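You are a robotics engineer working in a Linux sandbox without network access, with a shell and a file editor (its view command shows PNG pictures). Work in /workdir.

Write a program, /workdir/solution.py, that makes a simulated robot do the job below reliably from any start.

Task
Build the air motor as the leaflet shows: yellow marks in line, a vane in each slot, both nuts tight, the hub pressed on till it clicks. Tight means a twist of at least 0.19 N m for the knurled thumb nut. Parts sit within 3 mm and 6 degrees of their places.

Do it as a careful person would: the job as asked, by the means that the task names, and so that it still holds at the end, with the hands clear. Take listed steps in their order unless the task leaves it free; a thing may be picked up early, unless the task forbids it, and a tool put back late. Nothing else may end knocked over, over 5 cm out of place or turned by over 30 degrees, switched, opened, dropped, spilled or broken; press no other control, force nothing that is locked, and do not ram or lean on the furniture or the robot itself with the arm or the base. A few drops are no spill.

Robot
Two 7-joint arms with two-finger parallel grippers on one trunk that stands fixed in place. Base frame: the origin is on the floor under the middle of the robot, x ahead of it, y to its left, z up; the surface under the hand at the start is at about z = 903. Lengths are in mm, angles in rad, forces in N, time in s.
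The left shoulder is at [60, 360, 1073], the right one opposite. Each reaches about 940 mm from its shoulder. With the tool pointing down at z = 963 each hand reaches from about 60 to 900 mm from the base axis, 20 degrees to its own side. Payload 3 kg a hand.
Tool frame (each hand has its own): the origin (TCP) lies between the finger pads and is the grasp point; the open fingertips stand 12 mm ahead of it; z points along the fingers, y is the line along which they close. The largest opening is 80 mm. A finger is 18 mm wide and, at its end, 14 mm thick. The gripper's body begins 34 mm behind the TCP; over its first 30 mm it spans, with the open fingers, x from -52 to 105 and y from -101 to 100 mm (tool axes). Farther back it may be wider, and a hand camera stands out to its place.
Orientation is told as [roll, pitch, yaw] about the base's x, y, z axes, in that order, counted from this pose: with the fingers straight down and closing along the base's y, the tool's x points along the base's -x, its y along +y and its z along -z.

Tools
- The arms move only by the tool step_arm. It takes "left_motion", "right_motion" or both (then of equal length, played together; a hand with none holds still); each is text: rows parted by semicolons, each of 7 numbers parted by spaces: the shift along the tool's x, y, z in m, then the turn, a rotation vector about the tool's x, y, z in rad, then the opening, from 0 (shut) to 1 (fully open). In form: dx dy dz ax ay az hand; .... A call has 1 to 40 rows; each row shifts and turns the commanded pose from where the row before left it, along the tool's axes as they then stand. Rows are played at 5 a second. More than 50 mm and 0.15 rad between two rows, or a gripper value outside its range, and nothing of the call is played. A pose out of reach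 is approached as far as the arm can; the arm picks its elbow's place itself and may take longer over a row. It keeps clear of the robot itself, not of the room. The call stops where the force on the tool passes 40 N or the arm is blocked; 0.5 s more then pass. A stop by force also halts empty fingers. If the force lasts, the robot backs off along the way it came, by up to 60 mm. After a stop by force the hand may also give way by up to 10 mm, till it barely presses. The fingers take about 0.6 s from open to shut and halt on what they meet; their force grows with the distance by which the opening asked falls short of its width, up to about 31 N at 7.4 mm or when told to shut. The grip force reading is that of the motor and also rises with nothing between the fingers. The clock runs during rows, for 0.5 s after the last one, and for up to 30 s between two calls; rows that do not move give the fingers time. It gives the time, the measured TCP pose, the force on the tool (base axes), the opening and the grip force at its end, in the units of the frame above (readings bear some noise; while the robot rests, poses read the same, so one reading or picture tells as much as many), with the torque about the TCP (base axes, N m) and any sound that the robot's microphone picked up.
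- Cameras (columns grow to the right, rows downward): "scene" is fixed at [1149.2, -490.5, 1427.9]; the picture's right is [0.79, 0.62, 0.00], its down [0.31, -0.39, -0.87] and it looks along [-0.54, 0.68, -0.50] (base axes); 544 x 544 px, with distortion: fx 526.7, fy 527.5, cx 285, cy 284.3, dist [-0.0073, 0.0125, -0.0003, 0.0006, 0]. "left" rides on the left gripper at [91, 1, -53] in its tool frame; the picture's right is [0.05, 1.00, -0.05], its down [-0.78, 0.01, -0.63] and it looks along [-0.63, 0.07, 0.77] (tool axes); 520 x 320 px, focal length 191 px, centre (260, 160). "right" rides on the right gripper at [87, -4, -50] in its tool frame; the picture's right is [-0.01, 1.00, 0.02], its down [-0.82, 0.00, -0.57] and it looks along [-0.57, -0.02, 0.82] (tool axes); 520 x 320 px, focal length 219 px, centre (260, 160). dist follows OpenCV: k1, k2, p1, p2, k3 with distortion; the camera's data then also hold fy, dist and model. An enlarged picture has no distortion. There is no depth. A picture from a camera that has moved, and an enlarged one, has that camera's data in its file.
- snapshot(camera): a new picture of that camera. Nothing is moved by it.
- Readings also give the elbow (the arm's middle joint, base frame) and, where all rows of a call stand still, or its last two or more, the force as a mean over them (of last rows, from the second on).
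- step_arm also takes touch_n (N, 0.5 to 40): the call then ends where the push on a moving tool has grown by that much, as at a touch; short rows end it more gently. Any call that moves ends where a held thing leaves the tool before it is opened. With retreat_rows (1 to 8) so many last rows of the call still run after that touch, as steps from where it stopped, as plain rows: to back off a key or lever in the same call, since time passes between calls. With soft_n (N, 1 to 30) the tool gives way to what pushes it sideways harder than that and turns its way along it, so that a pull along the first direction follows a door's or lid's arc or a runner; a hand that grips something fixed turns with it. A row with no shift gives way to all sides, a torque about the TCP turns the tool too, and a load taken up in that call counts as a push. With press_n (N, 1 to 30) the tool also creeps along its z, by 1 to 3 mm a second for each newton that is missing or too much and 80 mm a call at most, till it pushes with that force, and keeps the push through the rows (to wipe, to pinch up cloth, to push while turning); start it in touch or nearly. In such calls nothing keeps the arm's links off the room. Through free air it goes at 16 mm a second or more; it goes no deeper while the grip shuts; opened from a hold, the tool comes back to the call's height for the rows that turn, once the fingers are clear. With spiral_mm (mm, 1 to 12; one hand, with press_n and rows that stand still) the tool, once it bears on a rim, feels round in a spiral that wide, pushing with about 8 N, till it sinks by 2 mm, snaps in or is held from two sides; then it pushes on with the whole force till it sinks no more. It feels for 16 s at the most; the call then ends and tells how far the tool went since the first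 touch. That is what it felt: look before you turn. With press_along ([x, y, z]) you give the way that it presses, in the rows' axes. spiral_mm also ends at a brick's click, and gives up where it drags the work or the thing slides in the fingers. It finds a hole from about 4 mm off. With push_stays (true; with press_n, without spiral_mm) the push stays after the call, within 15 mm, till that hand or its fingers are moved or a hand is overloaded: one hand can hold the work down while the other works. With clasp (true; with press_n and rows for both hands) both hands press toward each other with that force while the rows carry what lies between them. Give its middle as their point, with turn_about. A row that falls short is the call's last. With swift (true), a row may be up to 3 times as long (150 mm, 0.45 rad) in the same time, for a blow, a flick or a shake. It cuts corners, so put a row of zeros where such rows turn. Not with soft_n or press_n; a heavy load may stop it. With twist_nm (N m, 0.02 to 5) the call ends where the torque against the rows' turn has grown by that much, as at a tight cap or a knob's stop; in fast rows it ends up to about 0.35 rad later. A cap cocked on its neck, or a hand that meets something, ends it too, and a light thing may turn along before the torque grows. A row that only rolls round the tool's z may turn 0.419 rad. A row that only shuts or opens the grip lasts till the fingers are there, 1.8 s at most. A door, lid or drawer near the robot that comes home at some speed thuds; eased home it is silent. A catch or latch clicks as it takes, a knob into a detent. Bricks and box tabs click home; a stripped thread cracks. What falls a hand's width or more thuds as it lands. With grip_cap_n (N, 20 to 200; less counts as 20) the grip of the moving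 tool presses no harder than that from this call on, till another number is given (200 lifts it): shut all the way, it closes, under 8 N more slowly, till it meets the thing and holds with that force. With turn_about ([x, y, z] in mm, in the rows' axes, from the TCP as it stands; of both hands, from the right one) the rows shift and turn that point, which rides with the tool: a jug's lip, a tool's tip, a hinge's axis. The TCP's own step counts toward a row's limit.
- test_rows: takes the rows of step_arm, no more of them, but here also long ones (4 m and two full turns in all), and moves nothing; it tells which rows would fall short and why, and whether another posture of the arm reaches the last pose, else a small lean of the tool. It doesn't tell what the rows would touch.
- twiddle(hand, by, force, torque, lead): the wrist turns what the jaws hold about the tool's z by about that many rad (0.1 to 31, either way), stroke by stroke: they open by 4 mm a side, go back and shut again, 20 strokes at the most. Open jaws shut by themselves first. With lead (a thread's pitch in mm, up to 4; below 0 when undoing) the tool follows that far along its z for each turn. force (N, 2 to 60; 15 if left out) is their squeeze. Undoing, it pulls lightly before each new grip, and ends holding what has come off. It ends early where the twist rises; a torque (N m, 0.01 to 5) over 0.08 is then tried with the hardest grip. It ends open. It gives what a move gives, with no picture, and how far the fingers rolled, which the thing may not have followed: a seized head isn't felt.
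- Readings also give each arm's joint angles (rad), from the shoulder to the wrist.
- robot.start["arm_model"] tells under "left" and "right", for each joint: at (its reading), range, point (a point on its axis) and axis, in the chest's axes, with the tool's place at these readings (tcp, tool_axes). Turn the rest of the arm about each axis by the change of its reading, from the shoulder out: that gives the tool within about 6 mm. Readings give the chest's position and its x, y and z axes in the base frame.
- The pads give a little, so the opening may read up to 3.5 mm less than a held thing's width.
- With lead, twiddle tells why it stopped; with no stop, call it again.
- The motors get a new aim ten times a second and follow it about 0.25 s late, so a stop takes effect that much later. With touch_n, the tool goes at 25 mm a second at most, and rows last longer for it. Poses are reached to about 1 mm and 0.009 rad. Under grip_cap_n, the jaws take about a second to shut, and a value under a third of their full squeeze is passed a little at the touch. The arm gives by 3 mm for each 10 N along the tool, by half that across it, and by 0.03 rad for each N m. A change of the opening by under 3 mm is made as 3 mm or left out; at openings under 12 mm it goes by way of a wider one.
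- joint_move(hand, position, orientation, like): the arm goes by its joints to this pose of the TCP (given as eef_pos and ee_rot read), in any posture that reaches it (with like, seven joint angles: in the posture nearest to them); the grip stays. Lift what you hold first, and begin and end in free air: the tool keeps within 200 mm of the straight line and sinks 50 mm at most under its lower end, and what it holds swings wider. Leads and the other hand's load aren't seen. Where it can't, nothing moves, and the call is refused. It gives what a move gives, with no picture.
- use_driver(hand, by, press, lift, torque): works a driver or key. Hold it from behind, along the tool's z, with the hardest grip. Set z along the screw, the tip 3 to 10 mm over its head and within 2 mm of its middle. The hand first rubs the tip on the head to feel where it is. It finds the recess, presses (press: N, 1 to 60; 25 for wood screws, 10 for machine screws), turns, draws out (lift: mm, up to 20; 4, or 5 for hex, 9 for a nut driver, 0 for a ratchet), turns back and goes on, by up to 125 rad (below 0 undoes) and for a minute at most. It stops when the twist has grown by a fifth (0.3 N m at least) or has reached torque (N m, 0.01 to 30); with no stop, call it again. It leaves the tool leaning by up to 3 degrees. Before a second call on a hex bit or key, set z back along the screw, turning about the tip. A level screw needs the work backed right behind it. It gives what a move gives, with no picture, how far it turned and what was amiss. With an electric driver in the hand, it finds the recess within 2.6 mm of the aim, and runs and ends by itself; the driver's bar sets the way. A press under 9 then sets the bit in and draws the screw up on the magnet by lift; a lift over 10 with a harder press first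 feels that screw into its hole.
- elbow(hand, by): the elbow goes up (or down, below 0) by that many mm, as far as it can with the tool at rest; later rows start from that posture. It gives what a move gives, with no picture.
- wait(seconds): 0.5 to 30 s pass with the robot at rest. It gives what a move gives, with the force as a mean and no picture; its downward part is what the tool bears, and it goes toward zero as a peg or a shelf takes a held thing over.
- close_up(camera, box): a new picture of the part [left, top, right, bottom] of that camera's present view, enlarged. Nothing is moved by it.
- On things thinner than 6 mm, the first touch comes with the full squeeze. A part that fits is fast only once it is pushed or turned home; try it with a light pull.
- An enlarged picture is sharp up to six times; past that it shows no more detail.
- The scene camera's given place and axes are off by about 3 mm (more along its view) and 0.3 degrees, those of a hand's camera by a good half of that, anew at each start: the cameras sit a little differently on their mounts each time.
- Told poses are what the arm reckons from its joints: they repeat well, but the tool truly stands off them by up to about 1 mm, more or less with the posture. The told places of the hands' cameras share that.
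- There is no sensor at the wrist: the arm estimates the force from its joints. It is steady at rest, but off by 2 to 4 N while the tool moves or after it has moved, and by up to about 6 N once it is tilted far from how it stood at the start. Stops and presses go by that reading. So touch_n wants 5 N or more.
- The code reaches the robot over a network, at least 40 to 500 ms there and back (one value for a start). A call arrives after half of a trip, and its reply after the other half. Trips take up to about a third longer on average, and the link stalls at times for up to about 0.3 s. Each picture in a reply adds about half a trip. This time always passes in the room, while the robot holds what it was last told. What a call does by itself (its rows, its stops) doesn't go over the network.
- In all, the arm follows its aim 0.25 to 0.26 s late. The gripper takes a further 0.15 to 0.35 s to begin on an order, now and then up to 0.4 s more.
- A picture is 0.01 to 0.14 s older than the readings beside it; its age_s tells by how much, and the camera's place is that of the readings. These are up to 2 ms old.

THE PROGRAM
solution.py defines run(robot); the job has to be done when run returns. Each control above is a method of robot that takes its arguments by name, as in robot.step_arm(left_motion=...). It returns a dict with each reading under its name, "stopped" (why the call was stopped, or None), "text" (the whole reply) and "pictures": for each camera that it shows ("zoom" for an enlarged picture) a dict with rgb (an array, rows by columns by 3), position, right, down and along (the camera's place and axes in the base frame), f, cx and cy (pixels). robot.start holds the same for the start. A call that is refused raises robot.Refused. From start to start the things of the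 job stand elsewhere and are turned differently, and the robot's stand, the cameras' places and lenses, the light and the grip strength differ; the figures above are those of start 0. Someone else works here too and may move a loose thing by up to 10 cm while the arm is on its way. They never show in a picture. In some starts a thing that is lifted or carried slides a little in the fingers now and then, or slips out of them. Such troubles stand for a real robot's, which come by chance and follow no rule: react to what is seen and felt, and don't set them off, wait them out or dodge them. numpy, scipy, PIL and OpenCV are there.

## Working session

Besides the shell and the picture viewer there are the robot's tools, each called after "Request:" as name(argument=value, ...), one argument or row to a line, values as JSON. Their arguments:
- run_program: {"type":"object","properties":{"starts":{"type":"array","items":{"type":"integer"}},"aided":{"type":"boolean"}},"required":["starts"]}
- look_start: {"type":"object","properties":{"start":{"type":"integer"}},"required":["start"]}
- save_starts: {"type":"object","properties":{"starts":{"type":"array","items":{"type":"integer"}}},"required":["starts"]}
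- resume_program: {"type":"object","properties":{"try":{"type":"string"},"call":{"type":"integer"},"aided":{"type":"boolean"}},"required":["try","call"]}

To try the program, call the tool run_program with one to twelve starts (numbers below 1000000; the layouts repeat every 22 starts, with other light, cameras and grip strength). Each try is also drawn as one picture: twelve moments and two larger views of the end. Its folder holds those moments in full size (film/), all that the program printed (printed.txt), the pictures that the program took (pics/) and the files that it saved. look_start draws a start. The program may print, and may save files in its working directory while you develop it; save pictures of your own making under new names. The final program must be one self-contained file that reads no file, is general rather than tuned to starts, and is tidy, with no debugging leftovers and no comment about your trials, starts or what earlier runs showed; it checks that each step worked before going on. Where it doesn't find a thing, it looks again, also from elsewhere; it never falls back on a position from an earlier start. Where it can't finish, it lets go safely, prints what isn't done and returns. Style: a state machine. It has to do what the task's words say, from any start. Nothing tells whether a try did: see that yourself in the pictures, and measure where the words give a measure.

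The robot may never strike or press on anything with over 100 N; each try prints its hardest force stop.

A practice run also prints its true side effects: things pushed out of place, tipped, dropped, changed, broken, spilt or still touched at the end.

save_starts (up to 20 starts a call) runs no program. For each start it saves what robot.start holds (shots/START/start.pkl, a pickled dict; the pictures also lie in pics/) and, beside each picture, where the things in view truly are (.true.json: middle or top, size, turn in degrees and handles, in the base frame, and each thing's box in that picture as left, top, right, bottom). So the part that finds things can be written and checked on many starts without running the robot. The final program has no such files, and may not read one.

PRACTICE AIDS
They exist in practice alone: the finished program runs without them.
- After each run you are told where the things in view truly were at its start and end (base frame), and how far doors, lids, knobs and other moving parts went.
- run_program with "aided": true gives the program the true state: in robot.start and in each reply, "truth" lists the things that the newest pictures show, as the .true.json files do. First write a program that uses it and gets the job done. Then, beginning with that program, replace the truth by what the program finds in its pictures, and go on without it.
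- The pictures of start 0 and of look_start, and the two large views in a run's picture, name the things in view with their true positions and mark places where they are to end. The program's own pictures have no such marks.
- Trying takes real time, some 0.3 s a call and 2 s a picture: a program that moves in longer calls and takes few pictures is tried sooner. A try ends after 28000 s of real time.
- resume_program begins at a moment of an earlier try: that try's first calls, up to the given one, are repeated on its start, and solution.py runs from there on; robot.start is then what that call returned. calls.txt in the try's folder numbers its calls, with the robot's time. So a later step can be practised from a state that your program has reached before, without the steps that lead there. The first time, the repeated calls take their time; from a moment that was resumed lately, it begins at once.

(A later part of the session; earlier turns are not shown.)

```bash
cd /workdir && wc -l src/*
```

```text
   225 src/a_geometry.py
    86 src/b_parts.py
   176 src/c_vision.py
   129 src/d_bench.py
   206 src/e_arm.py
   339 src/f_plan.py
   318 src/g_find.py
   544 src/h_states.py
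  2023 total
```

```bash
cd /workdir && cat src/h_states.py
```

```text
# ---------------------------------------------------------------- the job


class State(Enum):
    RISE = auto()
    FIND_BASE = auto()
    SURVEY = auto()
    INSPECT = auto()
    PLAN = auto()
    TURN_ROTOR = auto()
    GRASP = auto()
    CARRY = auto()
    SET_DOWN = auto()
    INSERT = auto()
    PRESS = auto()
    TIGHTEN = auto()
    CHECK = auto()
    RECOVER = auto()
    WITHDRAW = auto()
    END = auto()


# How often a state may be entered for one part before the job is given up.
PATIENCE = {state: 8 for state in State} | {State.INSPECT: 36, State.PLAN: 16, State.GRASP: 12, State.CARRY: 12,
                                            State.PRESS: 7, State.WITHDRAW: 3}


@dataclass
class Step:
    """One part of the leaflet. Heights are nominal ones above the board."""
    name: str
    kind: str
    seat: float
    entry: float  # the part is brought in above this height
    short: tuple  # how far above its seat it may be let go, the better ones first
    leeway: float  # how much higher still it may stop and yet have entered
    straddle: int  # the opening with which the fingertips press on it
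    support: float  # how well pictures have to bear it out in its seat
    finish: State = None


STEPS = [
    Step("lower bearing", "bearing", DECK - POCKET_DEPTH, DECK, (4.8, 6.5, 8), 2.5, 16, 0.55, State.PRESS),
    Step("rotor", "rotor", ROTOR_FOOT, DECK, (0,), 1.5, 0, 0.4),
    Step("cylinder", "cylinder", DECK, SHAFT_TOP, (0, 5, 10), 3.0, 40, 0.45),
    *(Step(f"vane {k}", "vane", DECK, SHAFT_TOP, (10, 13, 18), 5.0, 0, 0.2) for k in (1, 2, 3, 4)),
    Step("end plate", "plate", CYLINDER_TOP, SHAFT_TOP, (0, 4), 3.0, 30, 0.55),
    Step("upper bearing", "bearing", PLATE_TOP - POCKET_DEPTH, SHAFT_TOP, (4.8, 8), 18.0, 17, 0.55, State.PRESS),
    *(Step(f"nut {k}", "nut", PLATE_TOP, SHAFT_TOP, (0,), 10.5, 0, 0.22, State.TIGHTEN) for k in (1, 2)),
    Step("hub", "hub", SHAFT_TOP - HUB_BORE, SHAFT_TOP, (0,), 9.0, 0, 0.3, State.PRESS),
]
CRAMPED = 0.15  # the cost from which a slot is turned to a better place before its vane goes in
START_FORCE, PRESS_FORCE = 22, 33
NUT_TORQUE, FREE_TORQUE, NUT_TURNS = 0.195, 0.06, 7.5
CREEP, KNURL = 0.2, 0.52  # the angle of a stroke's slow end, and that after which the nut's outline repeats


class Assembly:
    """The state machine: each state is a method that returns the next state."""

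    def __init__(self, robot):
        self.robot = robot
        self.arms = [Arm(robot, name) for name in ("left", "right")]
        self.arm, self.out = self.arms[0], list(self.arms)
        self.todo = list(STEPS)
        self.state, self.retry, self.visits = State.RISE, State.RISE, Counter()
        self.bench = self.area = self.thing = self.way = self.held = self.goal = None
        self.finished, self.missed, self.doubt = False, False, 1.0

    def run(self):
        while self.state is not State.END:
            leaving = self.state is State.WITHDRAW
            self.visits[self.state] += 1
            if self.visits[self.state] > PATIENCE[self.state]:
                self.state = State.END if leaving else State.WITHDRAW
                continue
            try:
                self.state = getattr(self, self.state.name.lower())()
            except (Setback, self.robot.Refused) as setback:
                print(f"Setback in {self.state.name}: {setback}")
                self.state = State.WITHDRAW if leaving else State.RECOVER
        print("Not done: " + ", ".join(step.name for step in self.todo) if self.todo else "The air motor is built.")

    @property
    def step(self):
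        return self.todo[0]

    # ------------------------------------------------------------ moves that several states share

    def use(self, arm):
        """Work with this arm from now on, with the other one out of the way."""
        for other in self.out:
            if other is not arm:
                self.park(other)
        self.arm, self.out = arm, [arm]
        return arm

    def park(self, arm):
        pose = shift(400, 450 * arm.side, ALOFT) @ DOWN
        travel(self.bench, arm, pose, arm.chain.postures([pose])[0][0])

    def overlook(self, eye):
        """Bring the camera of the nearer arm as close as can be to a place high above the bench."""
        arm = self.use(self.arms[int(eye[1, 3] < 0)])
        tool = eye @ CROSSWISE @ DOWN @ turn(y=0.2) @ shift(*-arm.mount[:3, 3])
        inward = unit(arm.chain.shoulder - tool[:3, 3]) * [1, 1, 0]
        poses = [shift(*back * inward) @ tool for back in range(0, 400, 20)]
        joints, reached = arm.chain.postures(poses)
        arm.opening = WIDEST
        travel(self.bench, arm, poses[reached.argmax()], joints[reached.argmax()])
        return arm

    def look(self, point, span, distance=155.0, count=2):
        """Close views of a point from several sides, as far as a camera can be brought there."""
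        views, arms = [], self.arms
        for _ in range(count):
            arm, reach = plan_look(self.bench, arms, self.arm, self.thing, point, distance, views)
            if np.isfinite(reach.cost):
                self.use(arm).opening = WIDEST
                travel(self.bench, arm, reach.pose, reach.joints)
                views.append(arm.close_view(point, span))
                arms = [arm]
        return views

    def hover_over(self, pose, depth, opening):
        """Bring a hand, as upright as can be, over a place on the motor; return its pose at the place itself.

        Fingertips that lean meet the place with their lower edge.
        """
        leans = np.radians([0, 2, -2, 4, -4, 8, -8, 12, -12, 16, -16])
        edges = TIP_EDGE * np.clip(leans / leans[3], -1, 1) * (depth == FINGERTIP)
        tools = np.vstack([pose @ spins(36) @ DOWN @ turn(y=lean) @ shift(edge, 0, -depth) for lean, edge in zip(leans, edges)])
        site = Site(self.bench, pose[:3, 3], self.thing)
        costs = site.crowding(raised(tools, 3), opening) + 3 * np.abs(leans).repeat(36)
        arm, reach = min(((arm, site.best_reach(arm, tools, costs + 0.2 * (arm is not self.arm), HOVER))
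                          for arm in self.arms), key=lambda way: way[1].cost)
        if np.isinf(reach.cost):
            raise Setback("no hand can be brought over the part")
        self.use(arm).opening = opening
        travel(self.bench, arm, raised(reach.pose, HOVER), reach.joints)
        return shift(*carry(self.sight_motor(), pose[:3, 3]) - pose[:3, 3]) @ reach.pose

    def stroke(self, tool):
        """How far back and how far on, clockwise, the hand is free to turn about the upright line through its TCP."""
        arm, angles = self.arm, lattice((5.0,), 0.1)
        poses = np.array([turned(tool, -angle * UP) for angle in angles])
        free = arm.chain.solve(poses, arm.joints + angles * np.eye(7)[6])[1]
        free &= np.isfinite(Site(self.bench, tool[:3, 3], self.thing).crowding(raised(poses, 3), 16))
        barred = angles[~free, 0]
        back = barred[barred < 0].max(initial=-4.5) + 0.1
        return back, min(barred[barred > 0].min(initial=4.5) - 0.1, back + 4.4)

    def let_go(self):
        self.held = None
        self.arm.set_opening(self.way.grip.release)
        self.arm.lift(HOVER + 10)

    def lay_down(self, tool):
        """Lower the held part till it stands, and leave it there."""
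        self.arm.feel_down(tool)
        self.thing.pose = self.arm.pose @ self.held
        self.thing.pose = settled(self.bench, self.thing)
        self.let_go()

    def put_back(self):
        self.thing.pose = self.arm.pose @ self.held
        travel(self.bench, self.arm, raised(self.way.pick.pose, 2 * HOVER), self.way.pick.joints, self.thing)
        self.lay_down(self.way.pick.pose)

    def count_as_fitted(self, pose, doubt=1.0):
        """Take the part to be on the seat nearest to a pose, till the check says otherwise."""
        seat = self.nearest_seat(pose)
        self.thing.pose = min(likenesses(self.step.kind, seat), key=lambda likeness: gap(likeness, pose))
        self.bench.leads.remove(self.thing)
        self.bench.built.append(self.thing)
        self.finished, self.doubt, self.retry = not self.step.finish, doubt, State.CHECK

    def count_as_dropped(self, pose):
        """Have the part looked for under a pose, and first of all in its seat if that is there."""
        if level_gap(self.nearest_seat(pose), pose) < 30:
            self.count_as_fitted(pose)
        else:
            self.thing.merit, back = 0.0, (self.way.pick.pose - pose)[:3, 3] * [1, 1, 0]
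            self.search(pose[:3, 3] + min(length(back), 50) * unit(back))

    def search(self, point=None):
        """Have the next survey cover the surroundings of a point, or else the whole bench."""
        bench, self.retry = self.bench, State.SURVEY
        if point is None:
            self.area = Area(bench.at(0, -5), (340, 205))
        else:
            self.area = Area(placed(bench.base.pose, (*point[:2], bench.board_top)), (165, 145))
        return State.SURVEY

    # ------------------------------------------------------------ measurements that several states share

    def gripping(self):
        grip = self.way.grip
        return 0.5 * grip.width - 0.5 < self.arm.width < grip.opening - 6

    def measure_held(self, *guesses):
        """See how the part sits between the fingers."""
        if not self.gripping():
            raise Setback("the part is not between the fingers")
        arm, thing, depth = self.arm, self.thing, self.way.grip.depth
        shape, others, guesses = thing.shape, self.bench.others(thing), [*guesses, self.held]
        views = [arm.close_view(carry(arm.pose @ self.held, shape.middle), 2.2 * shape.reach + 15)]
        poses = [arm.pose @ shift(z=depth) @ turn(y=swing) @ shift(z=-depth) @ guess
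                 for guess in guesses for swing in np.radians(np.arange(-36, 37, 4))]
        slid = hunt(shape, poses, views, lattice((6, 0, 9), 1.2) @ arm.pose[:3, :3].T, 1.0, others)
        fits = [fit(shape, pose, views, (1.0, 0.4, 0.5, 0.04, 0.05, 0.02), others, axes=arm.pose)
                for pose in (slid, *arm.pose @ guesses)]
        found = max(fits, key=lambda entry: entry.support - 0.15 * (entry is fits[0]))
        in_sight = len(views[0].outline(shape, fits[-1].pose, 1.0, others)[0])
        if found.support < 0.4 * min(in_sight / FEWEST_POINTS, 1):
            raise Setback("the part sits badly between the fingers")
        thing.pose, self.held = found.pose, inverse(arm.pose) @ found.pose

    def sight_motor(self, views=None):
        """Make the motor fit the views, or a picture taken from here; return the small change."""
        bench = self.bench
        top = [thing for thing in bench.built if thing.kind in ("base", "cylinder", "plate") and thing is not self.thing][-1]
        views = views or [self.arm.close_view(top.middle, 120)]
        found = fit(top.shape, top.pose, views, (0.6, 0.6, 0.2 * len(views) ** 2, 0, 0, 0.004), bench.others(top))
        change = found.pose @ inverse(top.pose) if found.support > 0.5 else np.eye(4)
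        for thing in bench.built:
            thing.pose = change @ thing.pose
        return change

    def spin_rotor(self, angle):
        for thing in self.bench.fitted("rotor") + self.bench.fitted("vane"):
            thing.pose = turned(thing.pose, angle * UP, self.bench.base.pose[:3, 3])

    def sight_rotor(self):
        """See how the slots stand now; return the change that makes the rotor fit this picture."""
        bench = self.bench
        rotor = bench.fitted("rotor")[0]
        view = self.arm.close_view(bench.at(z=CYLINDER_TOP + 8)[:3, 3], 70)
        others, before = bench.others(rotor), rotor.pose
        poses = twisted(rotor.shape, before, lattice((0, 0, 0.78), 0.052))
        pose = hunt(rotor.shape, poses, [view], lattice((1.7, 1.7, 0), 0.8), 0.8, others)
        found = fit(rotor.shape, pose, [view], (0.7, 0.7, 0.2, 0.004, 0.004, 0.05), others)
        self.spin_rotor(turn_between(before, found.pose)[2])
        return found.pose @ inverse(before)

    def seats(self):
        """The free places of the present part, each with a cost. Vanes have most room far from the mark."""
        bench, step = self.bench, self.step
        if step.kind == "vane":
            first = yaw_of(bench.fitted("rotor")[0].pose[:3, 0]) - yaw_of(bench.base.pose[:3, 0])
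            seats = [(bench.at(z=step.seat) @ turn(z=angle) @ shift((VANE_RADIUS + np.sin(angle)) * bench.size),
                      1 - np.sin(angle)) for angle in first + np.arange(4) * np.pi / 2]
        else:
            seats = [(bench.at(x, 0, step.seat), 0) for x in ((-STUD_X, STUD_X) if step.kind == "nut" else (0,))]
        return [(seat, cost) for seat, cost in seats
                if all(length((seat - thing.pose)[:3, 3]) > 10 for thing in bench.fitted(step.kind))]

    def nearest_seat(self, pose):
        return min((seat for seat, _ in self.seats()), key=lambda seat: level_gap(seat, pose))

    def goals(self):
        step = self.step
        ways = [(raised(pose, short), cost + 0.1 * (short - step.short[0]))
                for seat, cost in self.seats() if cost < CRAMPED
                for pose in likenesses(step.kind, seat) for short in step.short]
        poses, costs = map(np.array, zip(*ways))
        rise = (step.entry - step.seat) * self.bench.size - step.short[0] + 10
        return Goals(poses, costs, rise, True, np.radians(17) if step.kind in ("nut", "hub") else STEEPEST_LEAN)

    # ------------------------------------------------------------ the states

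    def rise(self):
        """Lift both hands over the bench and see how their cameras sit."""
        for arm in self.arms:
            ahead = 540 - 20 * self.visits[State.RISE]
            arm.go(raised(arm.aim, max(ALOFT - arm.pose[2, 3], 0)), shift(ahead, 190 * arm.side, ALOFT) @ DOWN)
            arm.calibrate()
        return State.FIND_BASE

    def find_base(self):
        """Find the motor's base and the kit's size, from another place at each attempt."""
        self.retry, self.out = State.FIND_BASE, list(self.arms)
        ahead, aside = ((520, 190), (620, 150), (560, 330), (440, 150))[(self.visits[State.FIND_BASE] - 1) % 4]
        for arm in self.arms:
            arm.go(raised(arm.aim, ALOFT - arm.pose[2, 3]), shift(ahead, aside * arm.side, ALOFT) @ DOWN)
        found = find_base([arm.wide_view() for arm in self.arms])
        if not found or found.support < 0.4:
            raise Setback("the motor's base is not in sight")
        self.bench, self.arm = Bench(found.pose, found.size), self.arms[int(found.pose[1, 3] < 0)]
        views = self.look(self.bench.at(z=40)[:3, 3], 160, 190, 3)
        base = self.bench.base
        poses = twisted(base.shape, base.pose, lattice((0, 0, 0.03), 0.015))
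        pose = hunt(base.shape, poses, views, lattice((6, 6, 9), 1.5), 1.5)
        found = fit(base.shape, pose, views, (4, 4, 4, 0, 0, 0.05), widths=(2, 1, 0.5, 0.3, 0.2), size_spread=0.03)
        if found.support < 0.45:
            raise Setback("what seemed to be the motor's base is something else")
        self.bench = Bench(found.pose, found.size * self.bench.size)
        return self.search()

    def survey(self):
        """Look over an area from a row of places, for the parts and for what stands in the way."""
        bench, centre, (wide, deep) = self.bench, self.area.centre, self.area.half
        tiles, cloud, first = [], [], bench.grey is None
        for k, x in enumerate(self.arm.side * spread_over(40 - wide, wide - 40, 125), self.visits[State.SURVEY]):
            arm = self.overlook(centre @ shift(x, -115 - 50 * (k % 2), 385))
            view = arm.wide_view()
            tiles += [arm.close_view(carry(centre, (x, y, 0)), 175) for y in spread_over(80 - deep, deep - 80, 135)]
            arm.go(shift(-35, -35 * np.sign(x or 1)) @ arm.aim)
            cloud.append(stereo(view, arm.wide_view()))
        if first:
            bench.grey = board_colour(bench, tiles)
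        take_stock(bench, self.area, tiles, None if first else self.step.kind)
        map_clutter(bench, self.area, tiles, np.vstack(cloud))
        return State.INSPECT

    def inspect(self):
        """See from close by whether the likeliest find is the part, and how it lies."""
        bench, kind, self.retry = self.bench, self.step.kind, State.INSPECT
        looks = self.visits[State.INSPECT]
        if not bench.likeliest(kind) or looks % 12 == 0:
            return self.search()
        self.thing = thing = min(bench.likeliest(kind), key=lambda lead: (lead.refusals, level_gap(lead.pose, self.area.centre)))
        views = self.look(thing.middle, 2 * thing.shape.reach + 35)
        finds = views and Finder(bench, kind, views, thing.middle, thing).find(
            Area(shift(*thing.middle), (10, 10)), 1, True, [thing.pose])
        merit = finds[0].merit if finds else 0.0
        if merit > max(SURE - 0.012 * looks, 0.5):
            thing.pose, thing.merit = finds[0].pose, 1.0
            bench.tall = apart_from([thing], bench.tall)
            return State.PLAN
        gone = merit < 0.42 and (thing.merit == 1 or thing.merit > 0.55 and not self.visits[State.SURVEY])
        thing.merit = (0.25 + merit) * min(merit, thing.merit)
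        bench.duds.append(Thing(kind, thing.shape, thing.pose))
        return self.search(thing.middle) if gone else State.INSPECT

    def plan(self):
        """Choose arm and grip. If none takes the part straight to its seat, it is first set down in a better way."""
        bench, thing = self.bench, self.thing
        if level_gap(self.nearest_seat(thing.pose), thing.pose) < 2.5 and tilt_of(thing.pose) < 0.2:
            self.count_as_fitted(thing.pose)
            return self.step.finish or State.CHECK
        if min(cost for _, cost in self.seats()) > CRAMPED:
            return State.TURN_ROTOR
        self.way = Planner(bench, self.arms, thing).plan_or_relay(self.goals(), 3 + 5 * self.visits[State.SET_DOWN])
        if not self.way:
            thing.refusals += 1
            raise Setback("no hand can take the part")
        return State.GRASP

    def turn_rotor(self):
        """Turn the rotor by its shaft till an empty slot faces away from the mark."""
        bench, vane = self.bench, self.thing
        self.thing = bench.fitted("rotor")[0]
        slot = min(self.seats(), key=lambda entry: entry[1])[0]
        angle = wrapped(yaw_of(bench.base.pose[:3, 1]) - yaw_of(slot[:3, 0]))
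        tool = self.hover_over(bench.at(z=SHAFT_TOP - 10), 0, 22)
        self.arm.feel_down(tool, pace=4)
        self.arm.twiddle(by=-angle, force=10)
        self.spin_rotor(angle)
        self.arm.lift(HOVER + 10)
        self.sight_rotor()
        self.thing = vane
        return State.PLAN

    def grasp(self):
        """Take the part, if it still lies where it was seen."""
        bench, thing, way = self.bench, self.thing, self.way
        arm = self.use(way.arm)
        arm.opening = way.grip.opening
        travel(bench, arm, raised(way.pick.pose, HOVER), way.pick.joints)
        view = arm.close_view(thing.middle, 2 * thing.shape.reach + 15)
        found = fit(thing.shape, thing.pose, [view], (0.5, 0.5, 0.15, 0.005, 0.005, 0.01), bench.others(thing))
        if found.support < 0.38:
            raise Setback("the part is not where it was")
        tool, thing.pose = found.pose @ inverse(thing.pose) @ way.pick.pose, found.pose
        if arm.feel_down(tool) < max(FINGERTIP - way.grip.depth + 2 * min(thing.refusals - 1, 1), 3):
            arm.set_opening(0)
        if not self.gripping():
            tips = [lattice((7, 7, 0), 1.1) + (0, side * (way.grip.opening / 2 + 7), FINGERTIP) for side in (-1, 1)]
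            bench.smudges = np.vstack([bench.smudges, *carry(raised(arm.pose, SMUDGE + 1), tips)])
            thing.refusals += 1
            raise Setback("the fingers met something else or missed the part")
        self.held = inverse(arm.pose) @ thing.pose
        arm.lift(HOVER)
        self.measure_held(*steps_between(self.held, inverse(way.likeness @ way.grip.pose), 10, 0.1))
        return State.CARRY

    def carry(self):
        """Bring the part over its place or, if that cannot be done or has failed twice, over a free spot."""
        bench, arm, thing, way = self.bench, self.arm, self.thing, self.way
        way.offers += 1
        attitudes = attitudes_of(thing.kind, tilt_of(way.pick.pose @ self.held))
        spots = (goals for attitude in attitudes for goals in resting_places(bench, [arm], thing, attitude))
        for goals in itertools.chain([way.goals] * (way.offers < 3), spots):
            reach, rise = plan_delivery(bench, arm, thing, self.held @ way.likeness, way.grip.release, goals)
            if np.isfinite(reach.cost):
                self.goal, thing.pose = reach.pose @ self.held, arm.pose @ self.held
                travel(bench, arm, raised(reach.pose, rise), reach.joints, thing)
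                self.measure_held()
                if gap(self.goal @ inverse(self.held), reach.pose) > 8:
                    return State.CARRY
                return State.INSERT if goals.on_motor else State.SET_DOWN
        self.put_back()
        return State.INSPECT

    def set_down(self):
        """Leave the part on a free spot, to take it anew."""
        self.lay_down(raised(self.goal @ inverse(self.held), -0.5))
        return State.INSPECT

    def insert(self):
        """Line the part up by a last picture and lower it, feeling for the way in if it stops short."""
        arm, step, clicks = self.arm, self.step, self.arm.clicks
        goal = (self.sight_rotor() if step.kind == "vane" else self.sight_motor()) @ self.goal
        tool = goal @ inverse(self.held)
        arm.go(raised(tool, arm.aim[2, 3] - tool[2, 3] - 3), pace=3)
        left = arm.feel_down(tool)
        if left > step.leeway:
            arm.push_down(10, spiral_mm=3)
            left = arm.pose[2, 3] - tool[2, 3]
        if left > step.leeway and arm.feel_down(raised(arm.aim, -left)) > step.leeway:
            raise Setback("the part did not go in")
        self.count_as_fitted(goal, doubt=0.6)
        self.finished |= step.kind == "hub" and arm.clicks > clicks
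        if step.finish is not State.PRESS:
            self.let_go()
        return step.finish or State.CHECK

    def press(self):
        """Press the part home: first in the grip, as far as that goes, and then with the fingertips."""
        thing, clicks, in_grip = self.thing, sum(arm.clicks for arm in self.arms), self.held is not None
        if in_grip:
            tool = raised(self.arm.aim, (thing.pose - self.arm.aim @ self.held)[2, 3])
        else:
            tool = self.hover_over(raised(thing.pose, thing.shape.height), FINGERTIP, self.step.straddle)
            self.arm.feel_down(tool, pace=3)
        starting = in_grip and thing.kind == "bearing"
        force = START_FORCE if starting else min(PRESS_FORCE + 2 * self.visits[State.CHECK], 38)
        self.arm.bear_down(raised(tool, -28), force)
        if thing.kind == "hub":
            self.finished |= sum(arm.clicks for arm in self.arms) > clicks
        else:
            self.finished = self.arm.pose[2, 3] - tool[2, 3] < 3
        if in_grip:
            self.let_go()
        else:
            self.arm.lift(HOVER + 10)
        return State.PRESS if starting else State.CHECK

    def tighten(self):
        """Run the nut down its stud stroke by stroke, till it has twice been felt to withstand the full twist.

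        How much twist the fingers keep up depends on where they lie on the knurl, so strokes end at varying angles.
        """
        nut, proofs = self.thing, 0
        loose = round(2 * nut.shape.blocks[0].radius + 5.3)
        tool = self.hover_over(raised(nut.pose, nut.shape.height), 0, loose)
        arm = self.arm
        if arm.feel_down(tool) > 3:
            raise Setback("the fingers did not get round the nut")
        back, on = self.stroke(tool)
        if on - back < KNURL + CREEP:
            raise Setback("the hand has no room to turn the nut")
        angle = borne = phase = 0.0
        for _ in range(int(2 * np.pi * NUT_TURNS / (on - back - KNURL / 2)) + 25):
            phase = (phase + CREEP * (borne < NUT_TORQUE)) % KNURL
            running_down = borne < FREE_TORQUE
            start, end = back if running_down else on - phase - CREEP, on - phase
            arm.spin(start - angle)
            arm.opening, angle = 0, end
            arm.spin(end - start - CREEP, CREEP)
            if arm.width < loose / 2:
                raise Setback("the nut is not between the fingers")
            borne = arm.twist
            arm.set_opening(loose)
            borne -= arm.twist
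            proofs += borne >= NUT_TORQUE and not running_down
            self.finished = proofs == 2
            if self.finished:
                break
        arm.lift(HOVER + 10)
        return State.CHECK

    def check(self):
        """See that the part is in its place and all the way down."""
        bench, thing, step = self.bench, self.thing, self.step
        shape, top, again = thing.shape, thing.shape.height * UP, self.missed
        views = self.look(carry(thing.pose, top), 115, count=2 + again)
        self.sight_motor(views)
        seat, others = thing.pose, bench.others(thing)
        poses = twisted(shape, seat, lattice((0, 0, 1.05 * (thing.kind in ("rotor", "hub"))), 0.08))
        pose = hunt(shape, poses, views, lattice((2, 2, 9), 1) + 9 * UP, 1.0, others)
        found = fit(shape, pose, views, (0.7, 0.7, 1, 0.02, 0.02, 0.05), others)
        face = carry(found.pose, shape.skin[shape.skin[:, 2] > shape.height - 0.5] * [0.8, 0.8, 1])
        missing = min(painted(bench, views, thing.kind, face) / 0.35, found.support / step.support) < self.doubt
        self.missed = missing and not again
        if self.missed:
            return State.CHECK
        if missing:
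            bench.built.remove(thing)
            self.search(thing.middle)
            raise Setback("the part is not in its place")
        proud = (carry(found.pose, top) - carry(seat, top))[2]
        if not self.finished or proud > (1.2 if self.visits[State.CHECK] < 3 else 3.0):
            return step.finish or State.PRESS
        if thing.kind == "rotor":
            thing.pose = turned(thing.pose, turn_between(thing.pose, found.pose) * UP)
        self.todo.pop(0)
        self.visits.clear()
        return State.INSPECT if self.todo else State.WITHDRAW

    def recover(self):
        """Get the hand clear. A held part is offered once more, or put back; one that slipped out is looked for."""
        arm = self.arm
        if self.held is not None and not self.gripping():
            last_held, self.held = arm.pose @ self.held, None
            if self.retry is not State.CHECK:
                self.count_as_dropped(last_held)
        if arm.opening == 0 and self.way and (self.held is None or self.retry is State.CHECK):
            self.held = None
            arm.set_opening(min(arm.width + 10, WIDEST))
        arm.move(raised(arm.aim, np.clip(ALOFT - arm.pose[2, 3], 0, HOVER)), pace=7)
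        if self.held is not None:
            if self.way.offers < 4:
                self.way.goals.rise += 8
                return State.CARRY
            self.put_back()
        return self.retry

    def withdraw(self):
        """Let go of whatever is held and take the hands away."""
        if self.held is not None and self.visits[State.WITHDRAW] == 1:
            self.put_back()
        elif self.held is not None:
            self.lay_down(raised(self.arm.aim, self.bench.table_top - self.arm.aim[2, 3]))
        for arm in self.out if self.bench else ():
            self.park(arm)
        return State.END


def run(robot):
    Assembly(robot).run()
```

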